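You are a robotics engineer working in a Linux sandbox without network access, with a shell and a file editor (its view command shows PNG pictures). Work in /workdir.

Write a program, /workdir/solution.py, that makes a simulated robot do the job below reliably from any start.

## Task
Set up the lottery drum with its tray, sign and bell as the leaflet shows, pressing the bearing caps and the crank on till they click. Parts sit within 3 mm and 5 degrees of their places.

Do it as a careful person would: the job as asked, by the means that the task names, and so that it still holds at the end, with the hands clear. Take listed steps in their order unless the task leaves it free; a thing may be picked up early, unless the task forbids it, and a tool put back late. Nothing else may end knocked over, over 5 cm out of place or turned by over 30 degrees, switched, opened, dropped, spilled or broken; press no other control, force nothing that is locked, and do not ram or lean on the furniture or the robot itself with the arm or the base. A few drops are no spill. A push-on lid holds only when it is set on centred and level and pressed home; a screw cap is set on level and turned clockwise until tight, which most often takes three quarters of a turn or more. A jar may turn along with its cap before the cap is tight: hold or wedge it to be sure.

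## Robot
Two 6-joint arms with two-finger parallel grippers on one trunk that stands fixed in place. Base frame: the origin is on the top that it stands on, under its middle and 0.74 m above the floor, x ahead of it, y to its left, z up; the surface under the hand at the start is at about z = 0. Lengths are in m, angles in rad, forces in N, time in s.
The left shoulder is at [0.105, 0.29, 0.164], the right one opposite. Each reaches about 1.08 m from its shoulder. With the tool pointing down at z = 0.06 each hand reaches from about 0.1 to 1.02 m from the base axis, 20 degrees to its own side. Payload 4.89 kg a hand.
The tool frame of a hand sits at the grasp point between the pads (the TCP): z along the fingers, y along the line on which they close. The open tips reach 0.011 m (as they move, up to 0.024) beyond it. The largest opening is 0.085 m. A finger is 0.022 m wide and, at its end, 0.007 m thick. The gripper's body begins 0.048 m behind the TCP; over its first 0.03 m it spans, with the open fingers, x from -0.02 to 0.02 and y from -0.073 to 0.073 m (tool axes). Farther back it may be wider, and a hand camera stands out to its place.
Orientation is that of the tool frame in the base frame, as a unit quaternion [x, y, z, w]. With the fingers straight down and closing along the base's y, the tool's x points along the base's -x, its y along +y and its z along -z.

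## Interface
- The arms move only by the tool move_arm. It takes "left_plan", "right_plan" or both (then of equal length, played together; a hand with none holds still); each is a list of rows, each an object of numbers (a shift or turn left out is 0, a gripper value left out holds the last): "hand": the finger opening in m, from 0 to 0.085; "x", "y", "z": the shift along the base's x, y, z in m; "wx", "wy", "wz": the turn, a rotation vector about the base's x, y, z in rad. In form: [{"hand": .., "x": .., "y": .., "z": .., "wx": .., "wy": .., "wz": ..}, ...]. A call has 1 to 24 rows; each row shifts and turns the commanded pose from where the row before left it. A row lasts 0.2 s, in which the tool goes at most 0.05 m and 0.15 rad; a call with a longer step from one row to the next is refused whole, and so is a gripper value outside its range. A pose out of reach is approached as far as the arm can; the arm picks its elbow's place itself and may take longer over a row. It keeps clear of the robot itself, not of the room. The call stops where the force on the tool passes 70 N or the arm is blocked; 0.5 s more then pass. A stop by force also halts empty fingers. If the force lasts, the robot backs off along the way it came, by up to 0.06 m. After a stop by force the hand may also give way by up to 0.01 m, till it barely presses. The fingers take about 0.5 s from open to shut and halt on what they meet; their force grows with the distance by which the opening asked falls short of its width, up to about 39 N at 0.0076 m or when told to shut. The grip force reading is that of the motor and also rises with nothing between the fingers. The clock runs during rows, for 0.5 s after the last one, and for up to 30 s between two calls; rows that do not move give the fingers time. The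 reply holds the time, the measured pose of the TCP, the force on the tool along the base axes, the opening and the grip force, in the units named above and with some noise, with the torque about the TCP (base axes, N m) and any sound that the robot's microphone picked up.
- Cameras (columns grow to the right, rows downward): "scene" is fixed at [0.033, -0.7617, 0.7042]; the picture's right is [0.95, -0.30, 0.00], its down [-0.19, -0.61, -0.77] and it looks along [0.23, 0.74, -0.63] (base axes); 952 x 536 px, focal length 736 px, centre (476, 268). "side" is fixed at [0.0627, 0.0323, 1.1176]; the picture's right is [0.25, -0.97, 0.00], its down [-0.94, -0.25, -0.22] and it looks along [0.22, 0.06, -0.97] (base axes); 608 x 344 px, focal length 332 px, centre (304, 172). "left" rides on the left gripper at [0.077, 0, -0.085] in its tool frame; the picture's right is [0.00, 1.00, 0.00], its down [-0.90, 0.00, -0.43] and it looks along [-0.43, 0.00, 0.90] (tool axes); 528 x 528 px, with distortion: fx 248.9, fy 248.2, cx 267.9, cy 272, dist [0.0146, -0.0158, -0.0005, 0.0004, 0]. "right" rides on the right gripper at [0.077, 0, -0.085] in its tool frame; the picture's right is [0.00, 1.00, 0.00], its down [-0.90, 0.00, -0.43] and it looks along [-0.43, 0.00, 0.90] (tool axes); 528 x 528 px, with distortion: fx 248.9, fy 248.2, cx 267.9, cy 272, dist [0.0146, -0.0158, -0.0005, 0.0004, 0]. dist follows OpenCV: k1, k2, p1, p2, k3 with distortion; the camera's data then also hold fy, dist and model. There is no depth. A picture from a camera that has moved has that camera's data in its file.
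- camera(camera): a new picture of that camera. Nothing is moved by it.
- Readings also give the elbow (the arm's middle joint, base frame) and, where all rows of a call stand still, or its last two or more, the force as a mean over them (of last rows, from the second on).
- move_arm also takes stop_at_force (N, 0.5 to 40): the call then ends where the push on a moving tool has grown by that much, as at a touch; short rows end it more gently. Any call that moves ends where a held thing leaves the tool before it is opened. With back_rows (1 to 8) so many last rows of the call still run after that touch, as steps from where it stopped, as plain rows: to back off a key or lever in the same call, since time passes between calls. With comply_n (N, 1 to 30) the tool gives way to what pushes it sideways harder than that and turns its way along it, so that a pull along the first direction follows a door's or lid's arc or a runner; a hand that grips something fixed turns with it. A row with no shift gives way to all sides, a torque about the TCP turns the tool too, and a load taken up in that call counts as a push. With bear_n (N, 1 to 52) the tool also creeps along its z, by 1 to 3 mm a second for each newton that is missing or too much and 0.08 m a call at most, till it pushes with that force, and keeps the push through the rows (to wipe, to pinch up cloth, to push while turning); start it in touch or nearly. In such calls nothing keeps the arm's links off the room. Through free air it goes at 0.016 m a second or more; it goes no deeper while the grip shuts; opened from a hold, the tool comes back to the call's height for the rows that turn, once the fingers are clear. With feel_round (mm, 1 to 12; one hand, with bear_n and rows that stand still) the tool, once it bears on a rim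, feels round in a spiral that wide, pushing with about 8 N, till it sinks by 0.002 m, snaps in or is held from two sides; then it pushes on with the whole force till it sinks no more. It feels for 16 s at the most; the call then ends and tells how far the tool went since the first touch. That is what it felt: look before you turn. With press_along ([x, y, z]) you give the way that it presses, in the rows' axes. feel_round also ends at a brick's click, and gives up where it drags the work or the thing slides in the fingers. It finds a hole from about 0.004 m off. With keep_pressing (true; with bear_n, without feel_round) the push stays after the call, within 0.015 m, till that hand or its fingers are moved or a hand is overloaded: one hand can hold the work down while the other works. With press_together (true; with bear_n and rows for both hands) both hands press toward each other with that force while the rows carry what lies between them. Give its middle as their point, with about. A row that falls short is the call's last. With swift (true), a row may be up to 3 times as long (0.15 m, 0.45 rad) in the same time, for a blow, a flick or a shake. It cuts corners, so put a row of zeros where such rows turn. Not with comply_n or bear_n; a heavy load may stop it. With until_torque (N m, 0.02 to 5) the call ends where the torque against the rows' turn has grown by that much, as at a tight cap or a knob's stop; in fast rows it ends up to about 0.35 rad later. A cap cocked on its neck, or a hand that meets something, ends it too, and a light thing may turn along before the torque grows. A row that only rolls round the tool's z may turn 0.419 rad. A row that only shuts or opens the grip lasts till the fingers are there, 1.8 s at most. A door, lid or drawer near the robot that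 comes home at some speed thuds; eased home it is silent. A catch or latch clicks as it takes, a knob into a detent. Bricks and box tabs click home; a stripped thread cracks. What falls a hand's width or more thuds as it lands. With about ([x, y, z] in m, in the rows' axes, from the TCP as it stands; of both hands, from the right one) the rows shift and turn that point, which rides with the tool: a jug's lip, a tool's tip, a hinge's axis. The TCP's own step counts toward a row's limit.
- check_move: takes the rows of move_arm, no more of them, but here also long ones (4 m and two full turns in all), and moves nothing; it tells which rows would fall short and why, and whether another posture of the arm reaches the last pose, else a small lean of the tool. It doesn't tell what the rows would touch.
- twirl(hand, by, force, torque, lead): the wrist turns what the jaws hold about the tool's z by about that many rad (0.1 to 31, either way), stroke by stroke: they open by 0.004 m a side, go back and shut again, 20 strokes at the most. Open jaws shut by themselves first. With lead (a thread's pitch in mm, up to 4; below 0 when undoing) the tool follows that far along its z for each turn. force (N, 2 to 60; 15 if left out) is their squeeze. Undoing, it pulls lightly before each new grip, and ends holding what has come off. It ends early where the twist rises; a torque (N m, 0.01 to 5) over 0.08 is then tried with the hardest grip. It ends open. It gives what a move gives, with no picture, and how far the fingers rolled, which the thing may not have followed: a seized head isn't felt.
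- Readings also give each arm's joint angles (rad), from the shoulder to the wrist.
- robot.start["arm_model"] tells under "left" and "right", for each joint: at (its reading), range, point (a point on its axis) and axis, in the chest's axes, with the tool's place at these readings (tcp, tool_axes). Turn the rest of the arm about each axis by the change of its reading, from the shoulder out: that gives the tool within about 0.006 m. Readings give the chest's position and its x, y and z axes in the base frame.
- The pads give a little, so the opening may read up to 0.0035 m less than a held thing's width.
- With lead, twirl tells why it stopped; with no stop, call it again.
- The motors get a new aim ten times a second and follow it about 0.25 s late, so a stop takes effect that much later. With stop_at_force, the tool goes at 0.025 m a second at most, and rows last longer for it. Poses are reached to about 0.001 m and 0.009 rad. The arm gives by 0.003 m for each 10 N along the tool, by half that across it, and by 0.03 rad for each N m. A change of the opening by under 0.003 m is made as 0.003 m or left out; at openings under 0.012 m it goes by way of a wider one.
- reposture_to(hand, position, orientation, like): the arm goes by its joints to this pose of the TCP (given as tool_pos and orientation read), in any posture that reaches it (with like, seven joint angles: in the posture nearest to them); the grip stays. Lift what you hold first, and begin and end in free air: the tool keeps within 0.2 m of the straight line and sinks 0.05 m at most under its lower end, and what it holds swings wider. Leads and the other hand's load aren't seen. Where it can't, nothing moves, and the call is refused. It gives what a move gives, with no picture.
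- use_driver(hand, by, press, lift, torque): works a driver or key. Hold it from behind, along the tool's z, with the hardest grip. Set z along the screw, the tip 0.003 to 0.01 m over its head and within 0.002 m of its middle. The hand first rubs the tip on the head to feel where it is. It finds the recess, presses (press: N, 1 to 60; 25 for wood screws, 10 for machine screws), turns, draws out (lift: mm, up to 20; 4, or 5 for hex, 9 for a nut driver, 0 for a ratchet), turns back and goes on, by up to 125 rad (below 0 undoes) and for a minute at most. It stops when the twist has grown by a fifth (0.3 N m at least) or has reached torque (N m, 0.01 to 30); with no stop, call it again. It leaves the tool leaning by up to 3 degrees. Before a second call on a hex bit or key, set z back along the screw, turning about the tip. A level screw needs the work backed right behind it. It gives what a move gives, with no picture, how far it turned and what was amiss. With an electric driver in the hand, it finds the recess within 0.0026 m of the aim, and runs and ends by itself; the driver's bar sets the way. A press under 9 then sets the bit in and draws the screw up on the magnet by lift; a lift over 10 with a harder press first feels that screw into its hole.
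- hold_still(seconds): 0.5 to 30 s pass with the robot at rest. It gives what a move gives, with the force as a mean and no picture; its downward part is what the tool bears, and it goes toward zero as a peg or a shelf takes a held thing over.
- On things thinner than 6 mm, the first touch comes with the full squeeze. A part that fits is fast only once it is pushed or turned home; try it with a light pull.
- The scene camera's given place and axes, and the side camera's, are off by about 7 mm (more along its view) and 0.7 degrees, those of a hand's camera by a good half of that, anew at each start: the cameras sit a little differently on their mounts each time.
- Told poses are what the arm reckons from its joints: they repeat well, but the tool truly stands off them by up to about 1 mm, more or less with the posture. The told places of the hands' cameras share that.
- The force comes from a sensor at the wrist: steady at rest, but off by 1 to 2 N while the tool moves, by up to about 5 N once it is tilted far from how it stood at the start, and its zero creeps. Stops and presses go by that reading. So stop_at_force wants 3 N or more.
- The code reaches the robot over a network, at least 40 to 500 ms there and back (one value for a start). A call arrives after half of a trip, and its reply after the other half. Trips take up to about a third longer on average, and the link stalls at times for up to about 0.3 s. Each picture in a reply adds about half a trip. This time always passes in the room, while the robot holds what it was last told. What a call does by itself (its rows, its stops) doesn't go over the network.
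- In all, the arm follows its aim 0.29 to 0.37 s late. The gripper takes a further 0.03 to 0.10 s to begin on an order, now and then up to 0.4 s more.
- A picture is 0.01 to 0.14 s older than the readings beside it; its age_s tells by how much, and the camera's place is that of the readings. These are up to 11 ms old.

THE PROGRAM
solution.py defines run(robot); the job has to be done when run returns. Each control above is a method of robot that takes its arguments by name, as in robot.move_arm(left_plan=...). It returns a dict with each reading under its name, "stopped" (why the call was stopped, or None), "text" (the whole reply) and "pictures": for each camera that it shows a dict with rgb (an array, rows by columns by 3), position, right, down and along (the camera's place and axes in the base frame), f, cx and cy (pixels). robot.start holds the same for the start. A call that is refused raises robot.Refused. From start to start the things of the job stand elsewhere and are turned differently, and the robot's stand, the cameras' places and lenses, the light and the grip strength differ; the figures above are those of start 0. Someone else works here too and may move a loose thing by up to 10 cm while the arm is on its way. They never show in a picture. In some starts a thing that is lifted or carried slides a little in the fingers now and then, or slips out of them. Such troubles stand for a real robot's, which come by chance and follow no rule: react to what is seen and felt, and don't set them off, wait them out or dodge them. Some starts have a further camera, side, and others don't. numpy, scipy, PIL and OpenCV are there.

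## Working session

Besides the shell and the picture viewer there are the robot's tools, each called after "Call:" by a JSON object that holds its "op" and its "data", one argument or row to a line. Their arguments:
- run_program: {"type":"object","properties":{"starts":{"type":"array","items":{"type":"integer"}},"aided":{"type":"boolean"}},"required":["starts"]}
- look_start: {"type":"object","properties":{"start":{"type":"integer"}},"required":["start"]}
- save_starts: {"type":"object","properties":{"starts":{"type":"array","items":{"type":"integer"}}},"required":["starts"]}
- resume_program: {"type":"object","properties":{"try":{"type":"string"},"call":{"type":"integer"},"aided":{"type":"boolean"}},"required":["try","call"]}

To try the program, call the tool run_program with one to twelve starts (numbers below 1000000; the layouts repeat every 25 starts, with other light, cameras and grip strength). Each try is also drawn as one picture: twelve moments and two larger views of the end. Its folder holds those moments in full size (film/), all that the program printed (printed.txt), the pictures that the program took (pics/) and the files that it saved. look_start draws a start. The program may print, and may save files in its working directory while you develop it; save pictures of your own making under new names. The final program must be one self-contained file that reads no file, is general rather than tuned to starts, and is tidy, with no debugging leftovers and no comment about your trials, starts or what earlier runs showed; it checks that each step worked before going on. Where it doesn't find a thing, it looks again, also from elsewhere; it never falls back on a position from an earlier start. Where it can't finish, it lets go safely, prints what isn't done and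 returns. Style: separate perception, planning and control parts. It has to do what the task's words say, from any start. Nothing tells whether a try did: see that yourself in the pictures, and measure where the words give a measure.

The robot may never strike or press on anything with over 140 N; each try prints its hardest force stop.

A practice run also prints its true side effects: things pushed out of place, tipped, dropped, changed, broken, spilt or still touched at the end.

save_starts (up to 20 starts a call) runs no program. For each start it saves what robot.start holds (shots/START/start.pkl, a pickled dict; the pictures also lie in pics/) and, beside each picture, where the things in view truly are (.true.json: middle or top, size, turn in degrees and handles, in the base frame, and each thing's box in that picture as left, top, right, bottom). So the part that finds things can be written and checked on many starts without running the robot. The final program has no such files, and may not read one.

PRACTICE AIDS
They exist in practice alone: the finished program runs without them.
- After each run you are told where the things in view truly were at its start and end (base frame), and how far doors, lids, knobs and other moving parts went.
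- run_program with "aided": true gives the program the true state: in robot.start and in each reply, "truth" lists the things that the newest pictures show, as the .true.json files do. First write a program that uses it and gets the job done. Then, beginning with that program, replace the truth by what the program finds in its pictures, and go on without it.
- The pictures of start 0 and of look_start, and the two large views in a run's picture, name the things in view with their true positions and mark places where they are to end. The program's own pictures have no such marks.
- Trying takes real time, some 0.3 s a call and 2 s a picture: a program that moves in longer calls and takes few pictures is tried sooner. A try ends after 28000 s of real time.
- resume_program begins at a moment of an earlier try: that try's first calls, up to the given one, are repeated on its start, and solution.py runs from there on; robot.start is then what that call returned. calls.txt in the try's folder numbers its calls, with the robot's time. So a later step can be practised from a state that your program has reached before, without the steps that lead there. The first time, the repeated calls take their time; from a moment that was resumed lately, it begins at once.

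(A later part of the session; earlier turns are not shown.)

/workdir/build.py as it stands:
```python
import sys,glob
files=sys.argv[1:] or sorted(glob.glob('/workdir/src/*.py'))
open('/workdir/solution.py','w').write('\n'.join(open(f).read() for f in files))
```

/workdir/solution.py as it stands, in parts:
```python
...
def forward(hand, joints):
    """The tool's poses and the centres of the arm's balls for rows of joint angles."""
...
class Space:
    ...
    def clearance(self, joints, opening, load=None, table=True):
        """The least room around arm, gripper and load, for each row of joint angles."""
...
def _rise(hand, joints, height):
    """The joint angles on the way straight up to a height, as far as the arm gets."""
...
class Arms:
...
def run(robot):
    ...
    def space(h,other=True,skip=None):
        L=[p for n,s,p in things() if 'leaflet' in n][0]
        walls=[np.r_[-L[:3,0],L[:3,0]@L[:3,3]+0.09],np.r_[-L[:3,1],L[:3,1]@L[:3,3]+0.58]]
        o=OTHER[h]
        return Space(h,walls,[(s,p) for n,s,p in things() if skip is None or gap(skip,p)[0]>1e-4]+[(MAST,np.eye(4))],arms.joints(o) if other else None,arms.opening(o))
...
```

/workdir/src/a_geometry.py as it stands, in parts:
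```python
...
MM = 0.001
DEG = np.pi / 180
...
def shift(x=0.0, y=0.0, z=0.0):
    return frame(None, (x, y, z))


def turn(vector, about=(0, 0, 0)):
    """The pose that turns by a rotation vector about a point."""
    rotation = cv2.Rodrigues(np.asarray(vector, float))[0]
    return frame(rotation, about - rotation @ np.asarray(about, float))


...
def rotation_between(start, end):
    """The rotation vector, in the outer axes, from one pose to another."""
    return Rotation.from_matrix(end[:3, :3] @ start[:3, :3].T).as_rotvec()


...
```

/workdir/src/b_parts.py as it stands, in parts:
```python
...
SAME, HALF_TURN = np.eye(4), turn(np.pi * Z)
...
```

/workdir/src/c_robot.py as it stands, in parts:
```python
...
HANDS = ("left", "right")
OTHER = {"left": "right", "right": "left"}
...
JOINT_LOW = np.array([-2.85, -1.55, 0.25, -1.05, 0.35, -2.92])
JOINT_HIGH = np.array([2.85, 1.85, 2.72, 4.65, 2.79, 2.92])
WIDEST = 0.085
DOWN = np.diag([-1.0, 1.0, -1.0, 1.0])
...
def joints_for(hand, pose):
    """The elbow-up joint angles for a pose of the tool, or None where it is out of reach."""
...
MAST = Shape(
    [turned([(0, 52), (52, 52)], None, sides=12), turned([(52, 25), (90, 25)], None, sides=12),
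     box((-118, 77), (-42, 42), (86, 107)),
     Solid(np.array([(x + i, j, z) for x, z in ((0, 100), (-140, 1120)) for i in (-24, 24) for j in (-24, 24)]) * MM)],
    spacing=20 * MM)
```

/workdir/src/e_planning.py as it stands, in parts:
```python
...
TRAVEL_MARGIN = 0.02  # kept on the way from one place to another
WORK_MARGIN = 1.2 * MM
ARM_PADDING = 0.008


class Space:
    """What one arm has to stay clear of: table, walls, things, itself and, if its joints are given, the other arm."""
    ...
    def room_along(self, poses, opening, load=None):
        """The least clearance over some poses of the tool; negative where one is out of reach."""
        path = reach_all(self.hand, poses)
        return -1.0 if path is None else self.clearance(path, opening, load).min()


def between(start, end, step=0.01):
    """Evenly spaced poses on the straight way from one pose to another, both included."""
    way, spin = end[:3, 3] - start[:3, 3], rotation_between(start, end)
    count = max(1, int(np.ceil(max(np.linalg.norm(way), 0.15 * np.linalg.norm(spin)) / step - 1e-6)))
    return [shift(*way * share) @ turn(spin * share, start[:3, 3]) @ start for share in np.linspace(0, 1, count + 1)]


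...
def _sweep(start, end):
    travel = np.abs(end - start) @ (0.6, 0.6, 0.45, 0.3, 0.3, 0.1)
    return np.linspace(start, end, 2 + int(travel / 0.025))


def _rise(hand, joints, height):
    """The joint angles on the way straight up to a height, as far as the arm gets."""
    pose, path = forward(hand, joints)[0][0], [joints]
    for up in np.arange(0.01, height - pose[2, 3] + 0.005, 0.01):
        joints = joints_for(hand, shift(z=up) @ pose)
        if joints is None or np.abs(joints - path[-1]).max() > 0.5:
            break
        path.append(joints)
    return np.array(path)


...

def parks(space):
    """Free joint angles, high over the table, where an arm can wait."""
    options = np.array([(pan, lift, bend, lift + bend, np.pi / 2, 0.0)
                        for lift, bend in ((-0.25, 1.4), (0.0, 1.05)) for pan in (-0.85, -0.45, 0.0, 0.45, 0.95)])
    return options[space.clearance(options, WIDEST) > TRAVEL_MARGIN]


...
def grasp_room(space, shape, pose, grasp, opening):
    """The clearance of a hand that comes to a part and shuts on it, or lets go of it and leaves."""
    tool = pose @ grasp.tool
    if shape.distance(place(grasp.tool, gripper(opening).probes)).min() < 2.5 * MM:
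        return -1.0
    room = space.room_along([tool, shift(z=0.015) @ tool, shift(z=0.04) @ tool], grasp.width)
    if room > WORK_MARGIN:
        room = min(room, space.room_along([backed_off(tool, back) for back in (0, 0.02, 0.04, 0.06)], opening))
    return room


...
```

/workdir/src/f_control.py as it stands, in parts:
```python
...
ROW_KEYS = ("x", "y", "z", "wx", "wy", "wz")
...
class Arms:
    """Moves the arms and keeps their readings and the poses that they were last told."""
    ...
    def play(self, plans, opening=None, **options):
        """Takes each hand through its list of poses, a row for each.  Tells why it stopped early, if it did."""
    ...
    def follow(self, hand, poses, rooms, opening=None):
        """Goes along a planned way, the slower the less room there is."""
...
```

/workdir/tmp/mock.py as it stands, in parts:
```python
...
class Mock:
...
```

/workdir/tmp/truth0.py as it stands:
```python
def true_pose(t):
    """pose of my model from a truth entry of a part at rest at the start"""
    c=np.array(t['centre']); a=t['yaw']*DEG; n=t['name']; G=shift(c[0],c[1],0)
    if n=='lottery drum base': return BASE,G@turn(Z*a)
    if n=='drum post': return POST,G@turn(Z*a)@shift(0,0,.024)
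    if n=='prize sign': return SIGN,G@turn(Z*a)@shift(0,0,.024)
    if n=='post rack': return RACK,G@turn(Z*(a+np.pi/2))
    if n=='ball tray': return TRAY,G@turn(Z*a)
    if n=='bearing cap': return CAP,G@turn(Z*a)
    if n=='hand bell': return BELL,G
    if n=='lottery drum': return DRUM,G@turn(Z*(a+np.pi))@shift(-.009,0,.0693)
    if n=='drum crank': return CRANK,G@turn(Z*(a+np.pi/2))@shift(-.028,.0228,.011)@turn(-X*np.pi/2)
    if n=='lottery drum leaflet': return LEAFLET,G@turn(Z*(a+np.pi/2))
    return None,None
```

```bash
cd /workdir && cat > tmp/t3b.py <<'EOF'
exec(open('/workdir/solution.py').read()); exec(open('/workdir/tmp/mock.py').read())
import os; os.chdir('/tmp'); np.set_printoptions(precision=2,suppress=True,linewidth=200)
pr=plan_route
def plan_route(space,a,b,w,load=None,lowest=0):
    r=pr(space,a,b,w,load,lowest)
    if r is None:
        print(space.hand,a,b,forward(space.hand,[a,b])[0][:,:3,3].ravel())
        for q in(a,b): print('   rise',np.round(1000*space.clearance(_rise(space.hand,q,0.4),w))[::2])
    return r
for n in (0,2,3,4,6,9,10): m=Mock(n); run(m)
EOF
python tmp/t3b.py
```

```text
left [-0.17 -0.31  2.32  2.01  1.57 -1.23] [ 0.89 -0.1   2.38  2.28  1.57 -2.3 ] [0.4  0.34 0.16 0.18 0.06 0.09]
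   rise [31. 38. 40. 40. 40. 40. 40. 40. 40. 40. 40. 40. 40.]
   rise [ 40.  34.  21.  10.   0.  -8. -15. -20. -24. -27. -29. -31. -31. -30. -29. -27.]
no route left
94.3
no grasp tray
right [1.24 0.64 1.49 2.38 1.62 0.17] [ 1.08  1.    0.79  1.94  1.35 -0.96] [0.18 0.32 0.09 0.31 0.44 0.09]
   rise [ 8.  9. 11. 17. 24. 31. 40. 40. 40. 40. 40. 34. 26. 11. -4. -5.]
   rise [12. 28. 32. 32. 31. 31. 31. 31. 14. -2.]
no route right
107.3
left [ 1.21  0.56  1.52  2.08  1.57 -0.32] [0.   0.   1.05 1.05 1.57 0.  ] [ 0.17 -0.25  0.09  0.5   0.29  0.54]
   rise [ 24.  25.  24.  27.  32.  34.  34.  34.  34.  35.  34.  17.  -3. -19. -19. -19.]
   rise [40.]
no route left
right [ 0.45 -0.    1.05  1.05  1.57  0.  ] [1.05 0.4  1.51 1.91 1.57 0.63] [ 0.4  -0.11  0.54  0.26  0.2   0.18]
   rise [39.]
   rise [-50. -61. -64. -57. -45. -33. -19. -13. -28. -34. -36. -36.]
no route right
left [ 1.21  0.56  1.52  2.08  1.57 -0.32] [ 0.45 -0.25  1.4   1.15  1.57  0.  ] [ 0.17 -0.25  0.09  0.32  0.15  0.49]
   rise [ 24.  25.  24.  27.  32.  34.  34.  34.  34.  35.  34.  17.  -3. -19. -19. -19.]
   rise [23.]
no route left
right [ 0.13 -0.35  2.29  1.94  1.57  0.02] [ 1.11  0.98  0.8   1.72  1.31 -1.78] [ 0.36 -0.25  0.18  0.25  0.4   0.08]
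   rise [31. 40. 40. 40. 40. 40. 40. 40. 40. 40. 40. 40.]
   rise [22. 21. 21. 20. 20. 20. 20. 21. 22. 24.]
no route right
135.10000000000002
left [ 0.07 -0.66  2.42  1.77  1.57  0.78] [ 0.93 -0.06  2.34  2.14  1.35  0.96] [0.28 0.27 0.18 0.11 0.04 0.08]
   rise [19. 18. 17. 17. 17. 17. 18. 18. 19. 20. 21. 22.]
   rise [ 24.  24.  14.   3.  -7. -15. -23. -28. -33. -36. -39. -40. -40. -40. -39. -37. -34.]
no route left
122.4
left [ 1.17  0.58  1.49  2.07  1.57 -0.02] [ 0.45 -0.25  1.4   1.15  1.57  0.  ] [ 0.2  -0.25  0.09  0.32  0.15  0.49]
   rise [ 40.  40.  40.  40.  40.  39.  39.  35.  29.  29.  29.  17.  -3. -23. -29. -29.]
   rise [40.]
no route left
125.00000000000001
left [ 0.36  0.13  1.93  2.05  1.57 -1.44] [ 0.57 -0.14  2.41  2.27  1.57  1.41] [0.48 0.12 0.16 0.27 0.12 0.09]
   rise [31. 38. 40. 40. 40. 40. 40. 40. 40. 40. 40. 40. 40.]
   rise [ 22.  14.   7.   1.  -4.  -8. -12. -15. -17. -18. -19. -20. -20. -19. -18. -17.]
no route left
left [ 1.2   0.65  1.37  2.02  1.57 -0.23] [0.95 0.   1.05 1.05 1.57 0.  ] [ 0.19 -0.29  0.09  0.21 -0.02  0.54]
   rise [ 24.  25.  24.  27.  33.  40.  40.  40.  40.  40.  37.  17.  -3. -23. -26. -34.]
   rise [40.]
no route left
141.80000000000004
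no pose left
no grasp cap
left [-0.13 -0.44  2.54  1.87  1.68 -0.43] [ 1.19  0.55  1.53  2.08  1.57 -0.68] [ 0.27  0.34  0.09  0.19 -0.25  0.09]
   rise [6. 6. 6. 6. 6. 6. 6. 6. 6. 6. 6. 6. 6. 6. 6. 6.]
   rise [ 32.  40.  40.  40.  40.  40.  40.  38.  38.  38.  37.  17.  -3. -17. -17. -17.]
no route left
156.7
```

```bash
cd /workdir && python - <<'EOF'
s=open('src/e_planning.py').read()
a=s.index('def _rise('); b=s.index('def parks(')
s=s[:a]+'''def _rise(space, joints, opening, load):
    """The way straight up from a posture, as far as it is free: joint angles, heights and clearances."""
    pose, path = forward(space.hand, joints)[0][0], [joints]
    for up in np.arange(0.01, 0.46 - pose[2, 3], 0.01):
        joints = joints_for(space.hand, shift(z=up) @ pose)
        if joints is None or np.abs(joints - path[-1]).max() > 0.5:
            break
        path.append(joints)
    room = space.clearance(path, opening, load)
    free = np.logical_and.accumulate(room >= min(room[0] - 1.5 * MM, 4 * MM))
    end = 1 + np.flatnonzero(free & (room >= min(room[free].max() - MM, TRAVEL_MARGIN)))[-1]
    return np.array(path[:end]), pose[2, 3] + 0.01 * np.arange(end), room[:end]


def _detour(free_part, start, goal):
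    """Grows a tree of free moves from each end until they meet.  Gives the corners of the way, or None."""
    random, trees = np.random.default_rng(0), ([[start]], [[goal]])
    for turn_number in range(240):
        target = start + random.uniform() * (goal - start) + random.normal(size=6) * (0.4, 0.3, 0.4, 0.4, 0.3, 0.9)
        target, ends = np.clip(target, JOINT_LOW, JOINT_HIGH), []
        for tree in trees[::1 if turn_number % 2 else -1]:
            branch = min(tree, key=lambda way: np.abs(way[-1] - target) @ JOINT_LEVERS)
            reached = free_part(branch[-1], target)
            tree.append(branch + [reached])
            ends.append(reached)
            target = reached
        if np.array_equal(*ends):
            way, corners = trees[0][-1] + trees[1][-1][-2::-1], [0]
            while corners[-1] < len(way) - 1:
                corners.append(next(k for k in range(len(way) - 1, corners[-1], -1) if k == corners[-1] + 1
                                    or np.array_equal(free_part(way[corners[-1]], way[k]), way[k])))
            return [way[k] for k in corners]
    return None


def plan_route(space, start, goal, opening, load=None, lowest=0.0):
    """A free way in joint angles: up, across and down.  Gives the tool's poses and their clearances, or None."""
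    rises = [_rise(space, joints, opening, load) for joints in (start, goal)]
    lowest = max(lowest, min(heights[0] for _, heights, _ in rises))
    for extra, search in ((0, False), (0.03, False), (0.07, False), (0.12, False), (0.2, False), (0.06, True)):
        tops = [min(np.searchsorted(heights, lowest + extra - 5 * MM), len(heights) - 1) for _, heights, _ in rises]
        up, down = (path[:top + 1] for (path, _, _), top in zip(rises, tops))
        floor = min(lowest, *(heights[top] for (_, heights, _), top in zip(rises, tops))) - 0.025
        margin = TRAVEL_MARGIN
        if search:
            margin = min(0.6 * margin, *(room[top] - 1.5 * MM for (_, _, room), top in zip(rises, tops)))

        def free_part(a, b):
            sweep = _sweep(a, b)
            free = (space.clearance(sweep, opening, load) >= margin) & (forward(space.hand, sweep)[0][:, 2, 3] >= floor)
            return b if free.all() else sweep[max(np.argmin(free) - 2, 0)]

        corners = [up[-1], down[-1]]
        if free_part(*corners) is not corners[1]:
            corners = _detour(free_part, *corners) if search else None
        if corners is not None:
            path = np.vstack([up[:-1]] + [_sweep(a, b)[:-1] for a, b in zip(corners, corners[1:])] + [down[::-1]])
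            return forward(space.hand, path)[0], space.clearance(path, opening, load)
    return None


'''+s[b:]
s=s.replace('''    travel = np.abs(end - start) @ (0.6, 0.6, 0.45, 0.3, 0.3, 0.1)
    return np.linspace(start, end, 2 + int(travel / 0.025))''','''    return np.linspace(start, end, 2 + int(np.abs(end - start) @ JOINT_LEVERS / 0.025))''')
s=s.replace("ARM_PADDING = 0.008","ARM_PADDING = 0.008\nJOINT_LEVERS = np.array([0.6, 0.6, 0.45, 0.3, 0.3, 0.1])")
s=s.replace('''    room = space.room_along([tool, shift(z=0.015) @ tool, shift(z=0.04) @ tool], grasp.width)
''','''    room = space.room_along([shift(z=up) @ tool for up in (0, 0.015, 0.04, 0.07, 0.1)], grasp.width)
''')
open('src/e_planning.py','w').write(s)
EOF
python build.py src/a*.py src/b*.py src/c*.py src/e*.py src/f*.py tmp/truth0.py tmp/collect.py
sed -i 's/^        for q in(a,b).*$/        for q in(a,b): print("   rise",np.round(1000*_rise(space,q,w,None)[2])[::2])/; s/for n in (0,2,3,4,6,9,10): m=Mock(n); run(m)/for n in range(12): m=Mock(n); t=time.time(); run(m); print("start",n,time.time()-t)/' tmp/t3b.py; python tmp/t3b.py
```

```text
107.2
start 0 2.75880765914917
140.00000000000003
start 1 3.613691568374634
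no grasp tray
121.60000000000001
start 2 4.952362775802612
151.89999999999998
start 3 12.52599811553955
135.20000000000002
start 4 4.939629554748535
130.0
start 5 2.7030818462371826
117.90000000000002
start 6 6.230447292327881
no grasp cap
117.4
start 7 4.883828401565552
129.60000000000002
start 8 3.5362966060638428
138.3
start 9 5.2555787563323975
no pose left
right [ 0.76 -0.06  1.82  1.77  1.57  1.9 ] [-0.85 -0.25  1.4   1.15  1.57  0.  ] [ 0.3  -0.    0.27  0.39 -0.6   0.49]
   rise [40. 40. 40. 40. 40. 40. 40. 40. 40. 40.]
   rise [40.]
no route right
no grasp post
no grasp cap
right [-0.85 -0.25  1.4   1.15  1.57 -0.  ] [0.45 0.   1.05 1.05 1.57 0.  ] [ 0.39 -0.6   0.49  0.4  -0.11  0.54]
   rise [40.]
   rise [40.]
no route right
right [-0.85 -0.25  1.4   1.15  1.57 -0.  ] [ 0.45 -0.25  1.4   1.15  1.57  0.  ] [ 0.39 -0.6   0.49  0.32 -0.15  0.49]
   rise [-32.]
   rise [36.]
no route right
right [-0.85 -0.25  1.4   1.15  1.57 -0.  ] [0.45 0.   1.05 1.05 1.57 0.  ] [ 0.39 -0.6   0.49  0.4  -0.11  0.54]
   rise [40.]
   rise [40.]
no route right
172.39999999999995
start 10 28.558123350143433
114.3
start 11 3.6801702976226807
```

Call:
{"op": "run_program", "data": {
  "starts": [25,26,27,28,29,30,31,32,33,34,35,36],
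  "aided": true
}}

```text
start 25: the program ran to its end; ended at 102 s after 47 calls; force stops 0; side effects: none; picture: runs/006_start25/film.png
truly, at the start (base frame, m): lottery drum base middle [0.409, 0.011, 0.016], turned -82.0 degrees; drum post middle [0.43, 0.295, 0.074], turned 29.0 degrees; drum post middle [0.456, 0.247, 0.074], turned 29.0 degrees; lottery drum middle [0.452, -0.213, 0.069], turned 92.0 degrees; ball tray middle [0.188, -0.053, 0.01], turned 2.0 degrees; hand bell middle [0.348, -0.351, 0.048], turned -112.0 degrees; prize sign middle [0.403, 0.343, 0.06], turned 29.0 degrees; bearing cap middle [0.179, 0.058, 0.011], turned -93.0 degrees; bearing cap middle [0.268, 0.34, 0.011], turned -128.0 degrees; drum crank middle [0.312, -0.241, 0.011], turned -150.0 degrees; lottery drum leaflet middle [0.641, 0.052, 0.133], turned -84.0 degrees; post rack middle [0.43, 0.295, 0.012], turned -61.0 degrees
truly, at the end (base frame, m): lottery drum base middle [0.409, 0.011, 0.016], turned -82.0 degrees; drum post middle [0.43, 0.295, 0.074], turned 29.0 degrees; drum post middle [0.456, 0.247, 0.074], turned 29.0 degrees; lottery drum middle [0.452, -0.213, 0.069], turned 92.0 degrees; ball tray middle [0.188, -0.053, 0.01], turned 2.0 degrees; hand bell middle [0.348, -0.351, 0.048], turned -112.0 degrees; prize sign middle [0.403, 0.343, 0.06], turned 29.0 degrees; bearing cap middle [0.179, 0.058, 0.011], turned -93.0 degrees; bearing cap middle [0.268, 0.34, 0.011], turned -128.0 degrees; drum crank middle [0.312, -0.241, 0.011], turned -150.0 degrees; post rack middle [0.43, 0.295, 0.012], turned -61.0 degrees
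102.3

start 26: the program ran to its end; ended at 124 s after 50 calls; force stops 0; side effects: none; picture: runs/006_start26/film.png
truly, at the start (base frame, m): lottery drum base middle [0.339, -0.017, 0.016], turned 87.0 degrees; drum post middle [0.207, 0.212, 0.074], turned 9.0 degrees; drum post middle [0.216, 0.157, 0.074], turned 9.0 degrees; lottery drum middle [0.42, -0.246, 0.069], turned 89.0 degrees; ball tray middle [0.131, -0.025, 0.01], turned -73.0 degrees; hand bell middle [0.482, -0.374, 0.048], turned -161.0 degrees; prize sign middle [0.198, 0.266, 0.06], turned 9.0 degrees; bearing cap middle [0.126, 0.185, 0.011], turned 83.0 degrees; bearing cap middle [0.465, 0.347, 0.011], turned -43.0 degrees; drum crank middle [0.28, -0.254, 0.011], turned -163.0 degrees; lottery drum leaflet middle [0.59, 0.031, 0.133], turned -79.0 degrees; post rack middle [0.207, 0.212, 0.012], turned -81.0 degrees
truly, at the end (base frame, m): lottery drum base middle [0.339, -0.017, 0.016], turned 87.0 degrees; drum post middle [0.207, 0.212, 0.074], turned 9.0 degrees; drum post middle [0.216, 0.157, 0.074], turned 9.0 degrees; lottery drum middle [0.42, -0.246, 0.069], turned 89.0 degrees; ball tray middle [0.131, -0.025, 0.01], turned -73.0 degrees; hand bell middle [0.482, -0.374, 0.048], turned -161.0 degrees; prize sign middle [0.198, 0.266, 0.06], turned 9.0 degrees; bearing cap middle [0.126, 0.185, 0.011], turned 83.0 degrees; bearing cap middle [0.465, 0.347, 0.011], turned -43.0 degrees; drum crank middle [0.28, -0.254, 0.011], turned -163.0 degrees; post rack middle [0.207, 0.212, 0.012], turned -81.0 degrees
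TROUBLE the right hand did not get there (it fell short)
124.4

start 27: the program ran to its end; ended at 125 s after 49 calls; force stops 0; side effects: none; picture: runs/006_start27/film.png
truly, at the start (base frame, m): lottery drum base middle [0.305, 0.073, 0.016], turned -91.0 degrees; drum post middle [0.402, 0.34, 0.074], turned 2.0 degrees; drum post middle [0.404, 0.285, 0.074], turned 2.0 degrees; lottery drum middle [0.458, -0.193, 0.069], turned 109.0 degrees; ball tray middle [0.066, 0.222, 0.01], turned -83.0 degrees; hand bell middle [0.112, -0.193, 0.048], turned 151.0 degrees; prize sign middle [0.4, 0.395, 0.06], turned 2.0 degrees; bearing cap middle [0.194, 0.342, 0.011], turned -29.0 degrees; bearing cap middle [0.299, 0.456, 0.011], turned -152.0 degrees; drum crank middle [0.224, -0.183, 0.011], turned 161.0 degrees; lottery drum leaflet middle [0.623, 0.064, 0.133], turned -80.0 degrees; post rack middle [0.402, 0.34, 0.012], turned -88.0 degrees
truly, at the end (base frame, m): lottery drum base middle [0.305, 0.073, 0.016], turned -91.0 degrees; drum post middle [0.402, 0.34, 0.074], turned 2.0 degrees; drum post middle [0.404, 0.285, 0.074], turned 2.0 degrees; lottery drum middle [0.458, -0.193, 0.069], turned 109.0 degrees; ball tray middle [0.066, 0.222, 0.01], turned -83.0 degrees; hand bell middle [0.112, -0.193, 0.048], turned 151.0 degrees; prize sign middle [0.4, 0.395, 0.06], turned 2.0 degrees; bearing cap middle [0.194, 0.342, 0.011], turned -29.0 degrees; bearing cap middle [0.299, 0.456, 0.011], turned -152.0 degrees; drum crank middle [0.224, -0.183, 0.011], turned 161.0 degrees; post rack middle [0.402, 0.34, 0.012], turned -88.0 degrees
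no grasp tray
124.8

start 28: the program ran to its end; ended at 178 s after 58 calls; force stops 0; side effects: none; picture: runs/006_start28/film.png
truly, at the start (base frame, m): lottery drum base middle [0.241, -0.046, 0.016], turned 176.0 degrees; drum post middle [0.262, 0.197, 0.074], turned 24.0 degrees; drum post middle [0.285, 0.147, 0.074], turned 24.0 degrees; lottery drum middle [0.36, -0.255, 0.069], turned 96.0 degrees; ball tray middle [0.233, 0.409, 0.01], turned 75.0 degrees; hand bell middle [0.192, -0.357, 0.048], turned 100.0 degrees; prize sign middle [0.24, 0.248, 0.06], turned 24.0 degrees; bearing cap middle [0.139, 0.244, 0.011], turned 124.0 degrees; bearing cap middle [0.099, 0.135, 0.011], turned 29.0 degrees; drum crank middle [0.191, -0.238, 0.011], turned -178.0 degrees; lottery drum leaflet middle [0.563, 0.047, 0.133], turned -83.0 degrees; post rack middle [0.262, 0.197, 0.012], turned -66.0 degrees
truly, at the end (base frame, m): lottery drum base middle [0.241, -0.046, 0.016], turned 176.0 degrees; drum post middle [0.262, 0.197, 0.074], turned 24.0 degrees; drum post middle [0.285, 0.147, 0.074], turned 24.0 degrees; lottery drum middle [0.36, -0.255, 0.069], turned 96.0 degrees; ball tray middle [0.233, 0.409, 0.01], turned 75.0 degrees; hand bell middle [0.192, -0.357, 0.048], turned 100.0 degrees; prize sign middle [0.24, 0.248, 0.06], turned 24.0 degrees; bearing cap middle [0.139, 0.244, 0.011], turned 124.0 degrees; bearing cap middle [0.099, 0.135, 0.011], turned 29.0 degrees; drum crank middle [0.191, -0.238, 0.011], turned -178.0 degrees; post rack middle [0.262, 0.197, 0.012], turned -66.0 degrees
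177.6

start 29: the program ran to its end; ended at 136 s after 54 calls; force stops 0; side effects: none; picture: runs/006_start29/film.png
truly, at the start (base frame, m): lottery drum base middle [0.374, -0.001, 0.016], turned -77.0 degrees; drum post middle [0.276, 0.271, 0.074], turned 41.0 degrees; drum post middle [0.312, 0.229, 0.074], turned 41.0 degrees; lottery drum middle [0.435, -0.234, 0.069], turned 106.0 degrees; ball tray middle [0.094, 0.039, 0.01], turned 93.0 degrees; hand bell middle [0.236, -0.356, 0.048], turned -141.0 degrees; prize sign middle [0.24, 0.313, 0.06], turned 41.0 degrees; bearing cap middle [0.063, 0.156, 0.011], turned 77.0 degrees; bearing cap middle [0.228, -0.052, 0.011], turned -16.0 degrees; drum crank middle [0.198, -0.197, 0.011], turned 175.0 degrees; lottery drum leaflet middle [0.611, 0.039, 0.133], turned -83.0 degrees; post rack middle [0.276, 0.271, 0.012], turned -49.0 degrees
truly, at the end (base frame, m): lottery drum base middle [0.374, -0.001, 0.016], turned -77.0 degrees; drum post middle [0.276, 0.271, 0.074], turned 41.0 degrees; drum post middle [0.312, 0.229, 0.074], turned 41.0 degrees; lottery drum middle [0.435, -0.234, 0.069], turned 106.0 degrees; ball tray middle [0.094, 0.039, 0.01], turned 93.0 degrees; hand bell middle [0.236, -0.356, 0.048], turned -141.0 degrees; prize sign middle [0.24, 0.313, 0.06], turned 41.0 degrees; bearing cap middle [0.063, 0.156, 0.011], turned 77.0 degrees; bearing cap middle [0.228, -0.052, 0.011], turned -16.0 degrees; drum crank middle [0.198, -0.197, 0.011], turned 175.0 degrees; post rack middle [0.276, 0.271, 0.012], turned -49.0 degrees; lottery drum leaflet middle [0.611, 0.039, 0.133], turned -83.0 degrees
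135.8

start 30: the program ran to its end; ended at 153 s after 53 calls; force stops 0; side effects: none; picture: runs/006_start30/film.png
truly, at the start (base frame, m): lottery drum base middle [0.403, 0.223, 0.016], turned -97.0 degrees; drum post middle [0.51, 0.446, 0.074], turned -4.0 degrees; drum post middle [0.506, 0.391, 0.074], turned -4.0 degrees; lottery drum middle [0.383, -0.019, 0.069], turned 67.0 degrees; ball tray middle [0.503, 0.624, 0.01], turned 14.0 degrees; hand bell middle [0.123, 0.05, 0.048], turned 38.0 degrees; prize sign middle [0.514, 0.501, 0.06], turned -4.0 degrees; bearing cap middle [0.383, 0.49, 0.011], turned -111.0 degrees; bearing cap middle [0.269, 0.389, 0.011], turned -68.0 degrees; drum crank middle [0.185, 0.172, 0.011], turned -161.0 degrees; lottery drum leaflet middle [0.637, 0.197, 0.133], turned -98.0 degrees; post rack middle [0.51, 0.446, 0.012], turned -94.0 degrees
truly, at the end (base frame, m): lottery drum base middle [0.403, 0.223, 0.016], turned -97.0 degrees; drum post middle [0.51, 0.446, 0.074], turned -4.0 degrees; drum post middle [0.506, 0.391, 0.074], turned -4.0 degrees; lottery drum middle [0.383, -0.019, 0.069], turned 67.0 degrees; ball tray middle [0.503, 0.624, 0.01], turned 14.0 degrees; hand bell middle [0.123, 0.05, 0.048], turned 38.0 degrees; prize sign middle [0.514, 0.501, 0.06], turned -4.0 degrees; bearing cap middle [0.383, 0.49, 0.011], turned -111.0 degrees; bearing cap middle [0.269, 0.389, 0.011], turned -68.0 degrees; drum crank middle [0.185, 0.172, 0.011], turned -161.0 degrees; stand shelf middle [0.196, -0.278, 0.021], turned -98.0 degrees
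152.5

start 31: the program ran to its end; ended at 122 s after 52 calls; force stops 0; side effects: none; picture: runs/006_start31/film.png
truly, at the start (base frame, m): lottery drum base middle [0.252, -0.02, 0.016], turned -168.0 degrees; drum post middle [0.422, 0.237, 0.074], turned 0.0 degrees; drum post middle [0.423, 0.182, 0.074], turned 0.0 degrees; lottery drum middle [0.43, -0.29, 0.069], turned 69.0 degrees; ball tray middle [0.239, 0.207, 0.01], turned -46.0 degrees; hand bell middle [0.215, -0.327, 0.048], turned -111.0 degrees; prize sign middle [0.422, 0.292, 0.06], turned 0.0 degrees; bearing cap middle [0.554, 0.305, 0.011], turned 91.0 degrees; bearing cap middle [0.327, 0.205, 0.011], turned -97.0 degrees; drum crank middle [0.219, -0.233, 0.011], turned -158.0 degrees; lottery drum leaflet middle [0.595, 0.001, 0.133], turned -91.0 degrees; post rack middle [0.422, 0.237, 0.012], turned -90.0 degrees
truly, at the end (base frame, m): lottery drum base middle [0.252, -0.02, 0.016], turned -168.0 degrees; drum post middle [0.422, 0.237, 0.074], turned 0.0 degrees; drum post middle [0.423, 0.182, 0.074], turned 0.0 degrees; lottery drum middle [0.43, -0.29, 0.069], turned 69.0 degrees; ball tray middle [0.239, 0.207, 0.01], turned -46.0 degrees; hand bell middle [0.215, -0.327, 0.048], turned -111.0 degrees; prize sign middle [0.422, 0.292, 0.06], turned 0.0 degrees; bearing cap middle [0.554, 0.305, 0.011], turned 91.0 degrees; bearing cap middle [0.327, 0.205, 0.011], turned -97.0 degrees; drum crank middle [0.219, -0.233, 0.011], turned -158.0 degrees; post rack middle [0.422, 0.237, 0.012], turned -90.0 degrees; lottery drum leaflet middle [0.595, 0.001, 0.133], turned -91.0 degrees
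122.1

start 32: the program ran to its end; ended at 72 s after 32 calls; force stops 0; side effects: none; picture: runs/006_start32/film.png
truly, at the start (base frame, m): lottery drum base middle [0.282, 0.027, 0.016], turned -82.0 degrees; drum post middle [0.355, 0.308, 0.074], turned 16.0 degrees; drum post middle [0.37, 0.255, 0.074], turned 16.0 degrees; lottery drum middle [0.372, -0.179, 0.069], turned 107.0 degrees; ball tray middle [0.172, 0.24, 0.01], turned -153.0 degrees; hand bell middle [0.155, -0.244, 0.048], turned 30.0 degrees; prize sign middle [0.34, 0.361, 0.06], turned 16.0 degrees; bearing cap middle [0.09, 0.023, 0.011], turned -108.0 degrees; bearing cap middle [0.316, 0.484, 0.011], turned 102.0 degrees; drum crank middle [0.239, -0.15, 0.011], turned -171.0 degrees; post rack middle [0.355, 0.308, 0.012], turned -74.0 degrees; stand shelf middle [0.432, -0.472, 0.021], turned -82.0 degrees; lottery drum leaflet middle [0.557, 0.104, 0.133], turned -81.0 degrees; stand shelf middle [0.348, -0.485, 0.021], turned -82.0 degrees
truly, at the end (base frame, m): lottery drum base middle [0.282, 0.027, 0.016], turned -82.0 degrees; drum post middle [0.355, 0.308, 0.074], turned 16.0 degrees; drum post middle [0.37, 0.255, 0.074], turned 16.0 degrees; lottery drum middle [0.372, -0.179, 0.069], turned 107.0 degrees; ball tray middle [0.172, 0.24, 0.01], turned -153.0 degrees; hand bell middle [0.155, -0.244, 0.048], turned 30.0 degrees; prize sign middle [0.34, 0.361, 0.06], turned 16.0 degrees; bearing cap middle [0.09, 0.023, 0.011], turned -108.0 degrees; bearing cap middle [0.316, 0.484, 0.011], turned 102.0 degrees; drum crank middle [0.239, -0.15, 0.011], turned -171.0 degrees; stand shelf middle [0.264, -0.497, 0.021], turned -82.0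 degrees; stand shelf middle [0.348, -0.485, 0.021], turned -82.0 degrees; shelf rest middle [0.348, -0.485, 0.007], turned -82.0 degrees; stand shelf middle [0.432, -0.472, 0.021], turned -82.0 degrees
no grasp cap
TROUBLE the left hand did not get there (it fell short)
71.7

start 33: the program ran to its end; ended at 128 s after 51 calls; force stops 0; side effects: none; picture: runs/006_start33/film.png
truly, at the start (base frame, m): lottery drum base middle [0.284, 0.067, 0.016], turned -159.0 degrees; drum post middle [0.401, 0.327, 0.074], turned 15.0 degrees; drum post middle [0.415, 0.273, 0.074], turned 15.0 degrees; lottery drum middle [0.45, -0.141, 0.069], turned 102.0 degrees; ball tray middle [0.211, 0.327, 0.01], turned -80.0 degrees; hand bell middle [0.299, -0.226, 0.048], turned 45.0 degrees; prize sign middle [0.387, 0.38, 0.06], turned 15.0 degrees; bearing cap middle [0.385, 0.537, 0.011], turned 29.0 degrees; bearing cap middle [0.196, 0.248, 0.011], turned -128.0 degrees; drum crank middle [0.318, -0.131, 0.011], turned -169.0 degrees; lottery drum leaflet middle [0.611, 0.101, 0.133], turned -82.0 degrees; post rack middle [0.401, 0.327, 0.012], turned -75.0 degrees
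truly, at the end (base frame, m): lottery drum base middle [0.284, 0.067, 0.016], turned -159.0 degrees; drum post middle [0.401, 0.327, 0.074], turned 15.0 degrees; drum post middle [0.415, 0.273, 0.074], turned 15.0 degrees; lottery drum middle [0.45, -0.141, 0.069], turned 102.0 degrees; ball tray middle [0.211, 0.327, 0.01], turned -80.0 degrees; hand bell middle [0.299, -0.226, 0.048], turned 45.0 degrees; prize sign middle [0.387, 0.38, 0.06], turned 15.0 degrees; bearing cap middle [0.385, 0.537, 0.011], turned 29.0 degrees; bearing cap middle [0.196, 0.248, 0.011], turned -128.0 degrees; drum crank middle [0.318, -0.131, 0.011], turned -169.0 degrees; stand shelf middle [0.308, -0.445, 0.021], turned -82.0 degrees; stand shelf middle [0.392, -0.433, 0.021], turned -82.0 degrees; shelf rest middle [0.392, -0.433, 0.007], turned -82.0 degrees; stand shelf middle [0.476, -0.421, 0.021], turned -82.0 degrees; lottery drum leaflet middle [0.611, 0.101, 0.133], turned -82.0 degrees
127.5

start 34: the program ran to its end; ended at 69 s after 32 calls; force stops 0; side effects: none; picture: runs/006_start34/film.png
truly, at the start (base frame, m): lottery drum base middle [0.203, -0.063, 0.016], turned 73.0 degrees; drum post middle [0.471, 0.065, 0.074], turned -13.0 degrees; drum post middle [0.459, 0.012, 0.074], turned -13.0 degrees; lottery drum middle [0.391, -0.348, 0.069], turned 56.0 degrees; ball tray middle [0.304, 0.354, 0.01], turned 175.0 degrees; hand bell middle [0.155, -0.349, 0.048], turned -175.0 degrees; prize sign middle [0.483, 0.119, 0.06], turned -13.0 degrees; bearing cap middle [0.274, 0.124, 0.011], turned 138.0 degrees; bearing cap middle [0.245, 0.254, 0.011], turned -97.0 degrees; drum crank middle [0.212, -0.274, 0.011], turned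 -172.0 degrees; lottery drum leaflet middle [0.619, -0.105, 0.133], turned -96.0 degrees; post rack middle [0.471, 0.065, 0.012], turned -103.0 degrees; stand shelf middle [0.364, -0.613, 0.021], turned -96.0 degrees
truly, at the end (base frame, m): lottery drum base middle [0.203, -0.063, 0.016], turned 73.0 degrees; drum post middle [0.471, 0.065, 0.074], turned -13.0 degrees; drum post middle [0.459, 0.012, 0.074], turned -13.0 degrees; lottery drum middle [0.391, -0.348, 0.069], turned 56.0 degrees; ball tray middle [0.304, 0.354, 0.01], turned 175.0 degrees; hand bell middle [0.155, -0.349, 0.048], turned -175.0 degrees; prize sign middle [0.483, 0.119, 0.06], turned -13.0 degrees; bearing cap middle [0.274, 0.124, 0.011], turned 138.0 degrees; bearing cap middle [0.245, 0.254, 0.011], turned -97.0 degrees; drum crank middle [0.212, -0.274, 0.011], turned -172.0 degrees; stand shelf middle [0.195, -0.596, 0.021], turned -96.0 degrees; stand shelf middle [0.28, -0.604, 0.021], turned -96.0 degrees; shelf rest middle [0.28, -0.604, 0.007], turned -96.0 degrees; stand shelf middle [0.364, -0.613, 0.021], turned -96.0 degrees
TROUBLE the left hand did not get there (it fell short)
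68.5

start 35: the program ran to its end; ended at 52 s after 19 calls; force stops 0; side effects: none; picture: runs/006_start35/film.png
truly, at the start (base frame, m): lottery drum base middle [0.3, -0.004, 0.016], turned -13.0 degrees; drum post middle [0.361, 0.297, 0.074], turned 3.0 degrees; drum post middle [0.365, 0.242, 0.074], turned 3.0 degrees; lottery drum middle [0.411, -0.271, 0.069], turned 110.0 degrees; ball tray middle [0.15, 0.181, 0.01], turned -93.0 degrees; hand bell middle [0.103, -0.228, 0.048], turned 62.0 degrees; prize sign middle [0.358, 0.352, 0.06], turned 3.0 degrees; bearing cap middle [0.058, 0.12, 0.011], turned -55.0 degrees; bearing cap middle [0.25, 0.346, 0.011], turned 162.0 degrees; drum crank middle [0.212, -0.24, 0.011], turned 163.0 degrees; post rack middle [0.361, 0.297, 0.012], turned -87.0 degrees; lottery drum leaflet middle [0.578, -0.029, 0.133], turned -83.0 degrees; stand shelf middle [0.454, -0.527, 0.021], turned -82.0 degrees
truly, at the end (base frame, m): lottery drum base middle [0.3, -0.004, 0.016], turned -13.0 degrees; drum post middle [0.361, 0.297, 0.074], turned 3.0 degrees; drum post middle [0.365, 0.242, 0.074], turned 3.0 degrees; lottery drum middle [0.411, -0.271, 0.069], turned 110.0 degrees; ball tray middle [0.15, 0.181, 0.01], turned -93.0 degrees; hand bell middle [0.103, -0.228, 0.048], turned 62.0 degrees; prize sign middle [0.358, 0.352, 0.06], turned 3.0 degrees; bearing cap middle [0.058, 0.12, 0.011], turned -55.0 degrees; bearing cap middle [0.25, 0.346, 0.011], turned 162.0 degrees; drum crank middle [0.212, -0.24, 0.011], turned 163.0 degrees; lottery drum leaflet middle [0.578, -0.029, 0.133], turned -83.0 degrees; post rack middle [0.361, 0.297, 0.012], turned -87.0 degrees
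no pose left
no route right
TROUBLE the left hand did not get there (it fell short)
51.3

start 36: the program ran to its end; ended at 117 s after 52 calls; force stops 0; side effects: none; picture: runs/006_start36/film.png
truly, at the start (base frame, m): lottery drum base middle [0.33, 0.019, 0.016], turned -179.0 degrees; drum post middle [0.439, 0.311, 0.074], turned 10.0 degrees; drum post middle [0.448, 0.256, 0.074], turned 10.0 degrees; lottery drum middle [0.381, -0.221, 0.069], turned 91.0 degrees; ball tray middle [0.282, 0.227, 0.01], turned 33.0 degrees; hand bell middle [0.211, -0.309, 0.048], turned -23.0 degrees; prize sign middle [0.429, 0.365, 0.06], turned 10.0 degrees; bearing cap middle [0.149, 0.109, 0.011], turned 34.0 degrees; bearing cap middle [0.446, 0.187, 0.011], turned 69.0 degrees; drum crank middle [0.167, -0.146, 0.011], turned -166.0 degrees; lottery drum leaflet middle [0.619, 0.001, 0.133], turned -92.0 degrees; post rack middle [0.439, 0.311, 0.012], turned -80.0 degrees
truly, at the end (base frame, m): lottery drum base middle [0.33, 0.019, 0.016], turned -179.0 degrees; drum post middle [0.439, 0.311, 0.074], turned 10.0 degrees; drum post middle [0.448, 0.256, 0.074], turned 10.0 degrees; lottery drum middle [0.381, -0.221, 0.069], turned 91.0 degrees; ball tray middle [0.282, 0.227, 0.01], turned 33.0 degrees; hand bell middle [0.211, -0.309, 0.048], turned -23.0 degrees; prize sign middle [0.429, 0.365, 0.06], turned 10.0 degrees; bearing cap middle [0.149, 0.109, 0.011], turned 34.0 degrees; bearing cap middle [0.446, 0.187, 0.011], turned 69.0 degrees; drum crank middle [0.167, -0.146, 0.011], turned -166.0 degrees; post rack middle [0.439, 0.311, 0.012], turned -80.0 degrees
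117.0
```

```bash
cd /workdir; ls runs/006_start26 runs/006_start26/film; tail -3 runs/006_start26/calls.txt; cat tmp/grid.py; python tmp/grid.py tmp/a.png 2 1 $(for s in 26 32 34 35; do ls runs/006_start$s/film/11*; done)
```

```text
runs/006_start26:
calls.txt
data.pkl
film
film.png
pics
printed.txt
solution.py

runs/006_start26/film:
00_0s.png
01_14s.png
02_20s.png
03_34s.png
04_48s.png
05_54s.png
06_69s.png
07_77s.png
08_94s.png
09_110s.png
10_115s.png
11_124s.png
48 116.5 s camera
49 122.2 s move_arm
50 124.4 s move_arm
import sys
from PIL import Image
out=sys.argv[1]; cols=int(sys.argv[2]); sc=float(sys.argv[3]); fs=sys.argv[4:]
ims=[Image.open(f).convert('RGB') for f in fs]
ims=[i.rotate(180) if i.size==(528,528) else i for i in ims]
ims=[i.resize((int(i.width*sc),int(i.height*sc)),Image.LANCZOS) for i in ims]
w=max(i.width for i in ims);h=max(i.height for i in ims)
W=Image.new('RGB',(w*cols,h*((len(ims)+cols-1)//cols)))
for k,i in enumerate(ims): W.paste(i,((k%cols)*w,(k//cols)*h))
W.save(out)
```

View /workdir/tmp/a.png

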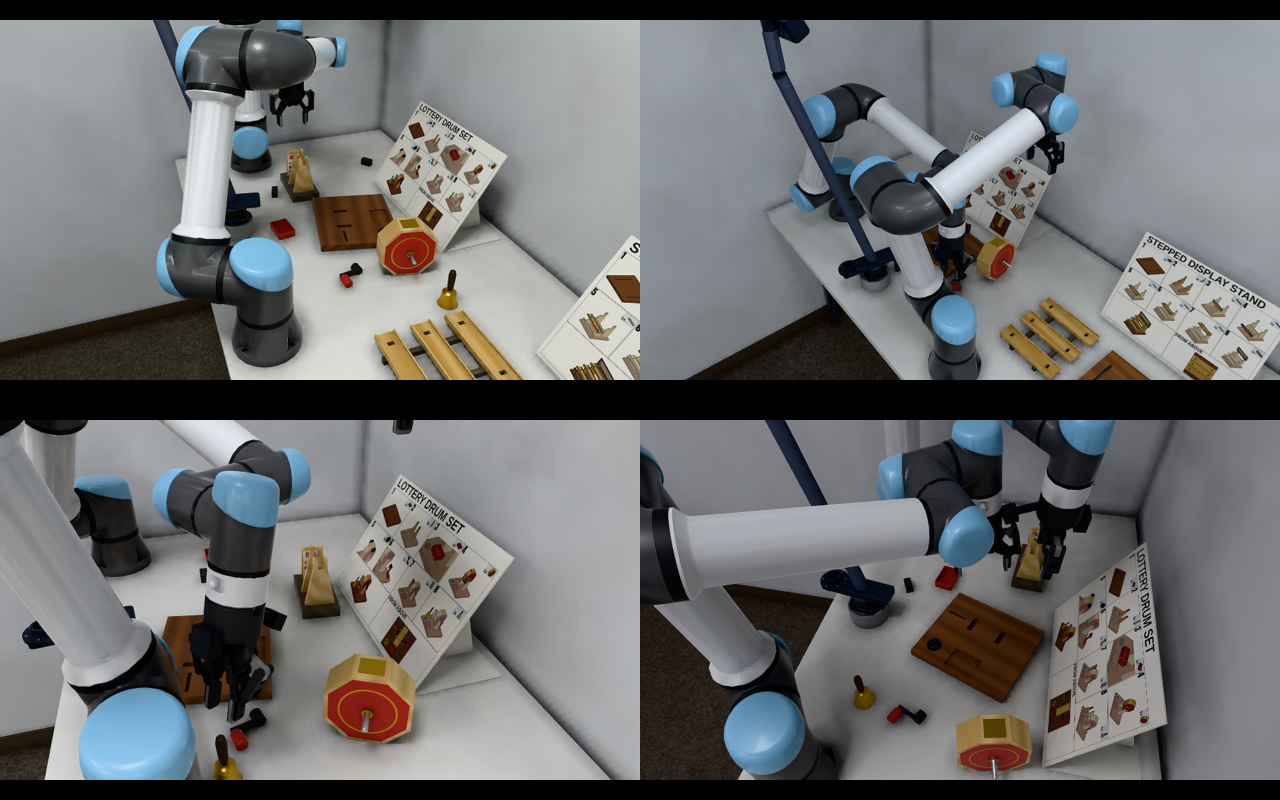

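```bash
cd /workdir && cat > tmp/keepout.py <<'EOF'

import pickle
def run(robot):
    arms=Arms(robot); rng=np.random.default_rng(1); out=[]
    arms.play({h:[shift(z=(0.45-arms.aim[h][2,3])*k/6)@arms.aim[h] for k in range(1,7)] for h in HANDS})
    def goto(h,q):
        arms.follow(h,*plan_route(Space(h,[],[(MAST,SAME)],arms.joints(OTHER[h])),arms.joints(h),np.array(q),WIDEST))
    goto('left',joints_for('left',shift(0.38,0.25,0.3)@DOWN))
    for qo in ([-0.45,-0.25,1.4,1.15,1.57,0],[0.3,-0.1,1.2,1.1,1.57,0],joints_for('right',shift(0.36,-0.12,0.2)@turn(20*DEG*X)@DOWN)):
        goto('right',qo); qo=arms.joints('right'); balls=forward('right',qo)[1][0]
        sp=Space('left',[],[(MAST,SAME)],qo); n=0
        while n<45:
            mode=rng.uniform()
            if mode<0.65: c=balls[rng.integers(len(balls))]+rng.normal(size=3)*0.06-Z*rng.uniform(0,0.3)
            elif mode<0.8: c=np.array([0.03,0,0.05])+rng.normal(size=3)*0.05
            else: c=np.array([0.15,0.33,0.1])+rng.normal(size=3)*0.07
            if c[2]<0.03: continue
            T=shift(*c)@turn(rng.normal(size=3)*(0.25,0.25,1.0))@DOWN
            P=between(arms.aim['left'],T,0.005); Q=[]
            for p in P:
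                q=joints_for('left',p)
                if q is None: break
                Q.append(q)
            if len(Q)<30: continue
            room=sp.clearance(Q,WIDEST,table=False)
            if room.min()>-0.012: continue
            k=int(np.argmax(room<-0.012)); idx=[i for i in range(max(1,k-46),k+1,2)][-24:]
            pts=[arms.aim['left']]+[P[i] for i in idx]
            rows=[dict(zip(ROW_KEYS,map(float,np.r_[b[:3,3]-a[:3,3],rotation_between(a,b)]))) for a,b in zip(pts,pts[1:])]
            r=robot.check_move(left_plan=rows); n+=1
            if n<3: print({k:v for k,v in r.items() if k!='text'},r['text'][:1500])
            out.append(dict(qo=qo,Q=[Q[i] for i in idx],room=room[idx],text=r['text']))
    pickle.dump(out,open('keep.pkl','wb'))
EOF
python build.py src/a*.py src/b*.py src/c*.py src/e*.py src/f*.py tmp/keepout.py
```

```text
(no output)
```

Call:
{"op": "run_program", "data": {
  "starts": [0]
}}

```text
start 0: the program ran to its end; ended at 59 s after 140 calls; force stops 0; side effects: none; picture: runs/007_start0/film.png
truly, at the start (base frame, m): lottery drum base middle [0.409, 0.011, 0.016], turned -82.0 degrees; drum post middle [0.43, 0.295, 0.074], turned 29.0 degrees; drum post middle [0.456, 0.247, 0.074], turned 29.0 degrees; lottery drum middle [0.452, -0.213, 0.069], turned 92.0 degrees; ball tray middle [0.188, -0.053, 0.01], turned 2.0 degrees; hand bell middle [0.348, -0.351, 0.048], turned -112.0 degrees; prize sign middle [0.403, 0.343, 0.06], turned 29.0 degrees; bearing cap middle [0.179, 0.058, 0.011], turned -93.0 degrees; bearing cap middle [0.268, 0.34, 0.011], turned -128.0 degrees; drum crank middle [0.312, -0.241, 0.011], turned -150.0 degrees; lottery drum leaflet middle [0.641, 0.052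, 0.133], turned -84.0 degrees; post rack middle [0.43, 0.295, 0.012], turned -61.0 degrees
truly, at the end (base frame, m): lottery drum base middle [0.409, 0.011, 0.016], turned -82.0 degrees; drum post middle [0.43, 0.295, 0.074], turned 29.0 degrees; drum post middle [0.456, 0.247, 0.074], turned 29.0 degrees; lottery drum middle [0.452, -0.213, 0.069], turned 92.0 degrees; ball tray middle [0.188, -0.053, 0.01], turned 2.0 degrees; hand bell middle [0.348, -0.351, 0.048], turned -112.0 degrees; prize sign middle [0.403, 0.343, 0.06], turned 29.0 degrees; bearing cap middle [0.179, 0.058, 0.011], turned -93.0 degrees; bearing cap middle [0.268, 0.34, 0.011], turned -128.0 degrees; drum crank middle [0.312, -0.241, 0.011], turned -150.0 degrees; post rack middle [0.43, 0.295, 0.012], turned -61.0 degrees; lottery drum leaflet middle [0.641, 0.052, 0.133], turned -84.0 degrees
{'stopped': None, 'left hand would fall short': 'row 24 (row 24: the arm would meet the other arm; short by 0.005 m and 0.017 rad; no clear posture reaches the last pose from here; it does with the tool turned by [-0.192, -0.175, -0.017] rad about the base axes)', 'pictures': {}} left hand would fall short: row 24 (row 24: the arm would meet the other arm; short by 0.005 m and 0.017 rad; no clear posture reaches the last pose from here; it does with the tool turned by [-0.192, -0.175, -0.017] rad about the base axes)
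{'stopped': None, 'left hand would fall short': 'row 22, 23, 24 (row 22: the arm would meet the other arm; short by 0.009 m and 0.0 rad; no clear posture reaches the last pose from here; it does with the tool turned by [-0.262, 0.0, 0.0] rad about the base axes)', 'pictures': {}} left hand would fall short: row 22, 23, 24 (row 22: the arm would meet the other arm; short by 0.009 m and 0.0 rad; no clear posture reaches the last pose from here; it does with the tool turned by [-0.262, 0.0, 0.0] rad about the base axes)
{'stopped': None, 'left hand would fall short': "row 23, 24 (row 23: the arm would meet the robot's body; short by 0.005 m and 0.017 rad; no clear posture reaches the last pose from here; it does with the tool turned by [0.157, 0.209, -0.017] rad about the base axes)", 'pictures': {}} left hand would fall short: row 23, 24 (row 23: the arm would meet the robot's body; short by 0.005 m and 0.017 rad; no clear posture reaches the last pose from here; it does with the tool turned by [0.157, 0.209, -0.017] rad about the base axes)
{'stopped': None, 'left hand would fall short': "row 22, 23, 24 (row 22: the arm would meet the robot's body; short by 0.004 m and 0.017 rad; no clear posture reaches the last pose from here; it does with the tool turned by [0.192, 0.175, -0.07] rad about the base axes)", 'pictures': {}} left hand would fall short: row 22, 23, 24 (row 22: the arm would meet the robot's body; short by 0.004 m and 0.017 rad; no clear posture reaches the last pose from here; it does with the tool turned by [0.192, 0.175, -0.07] rad about the base axes)
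{'stopped': None, 'every row is in reach': '', 'pictures': {}} every row is in reach
{'stopped': None, 'every row is in reach': '', 'pictures': {}} every row is in reach
```

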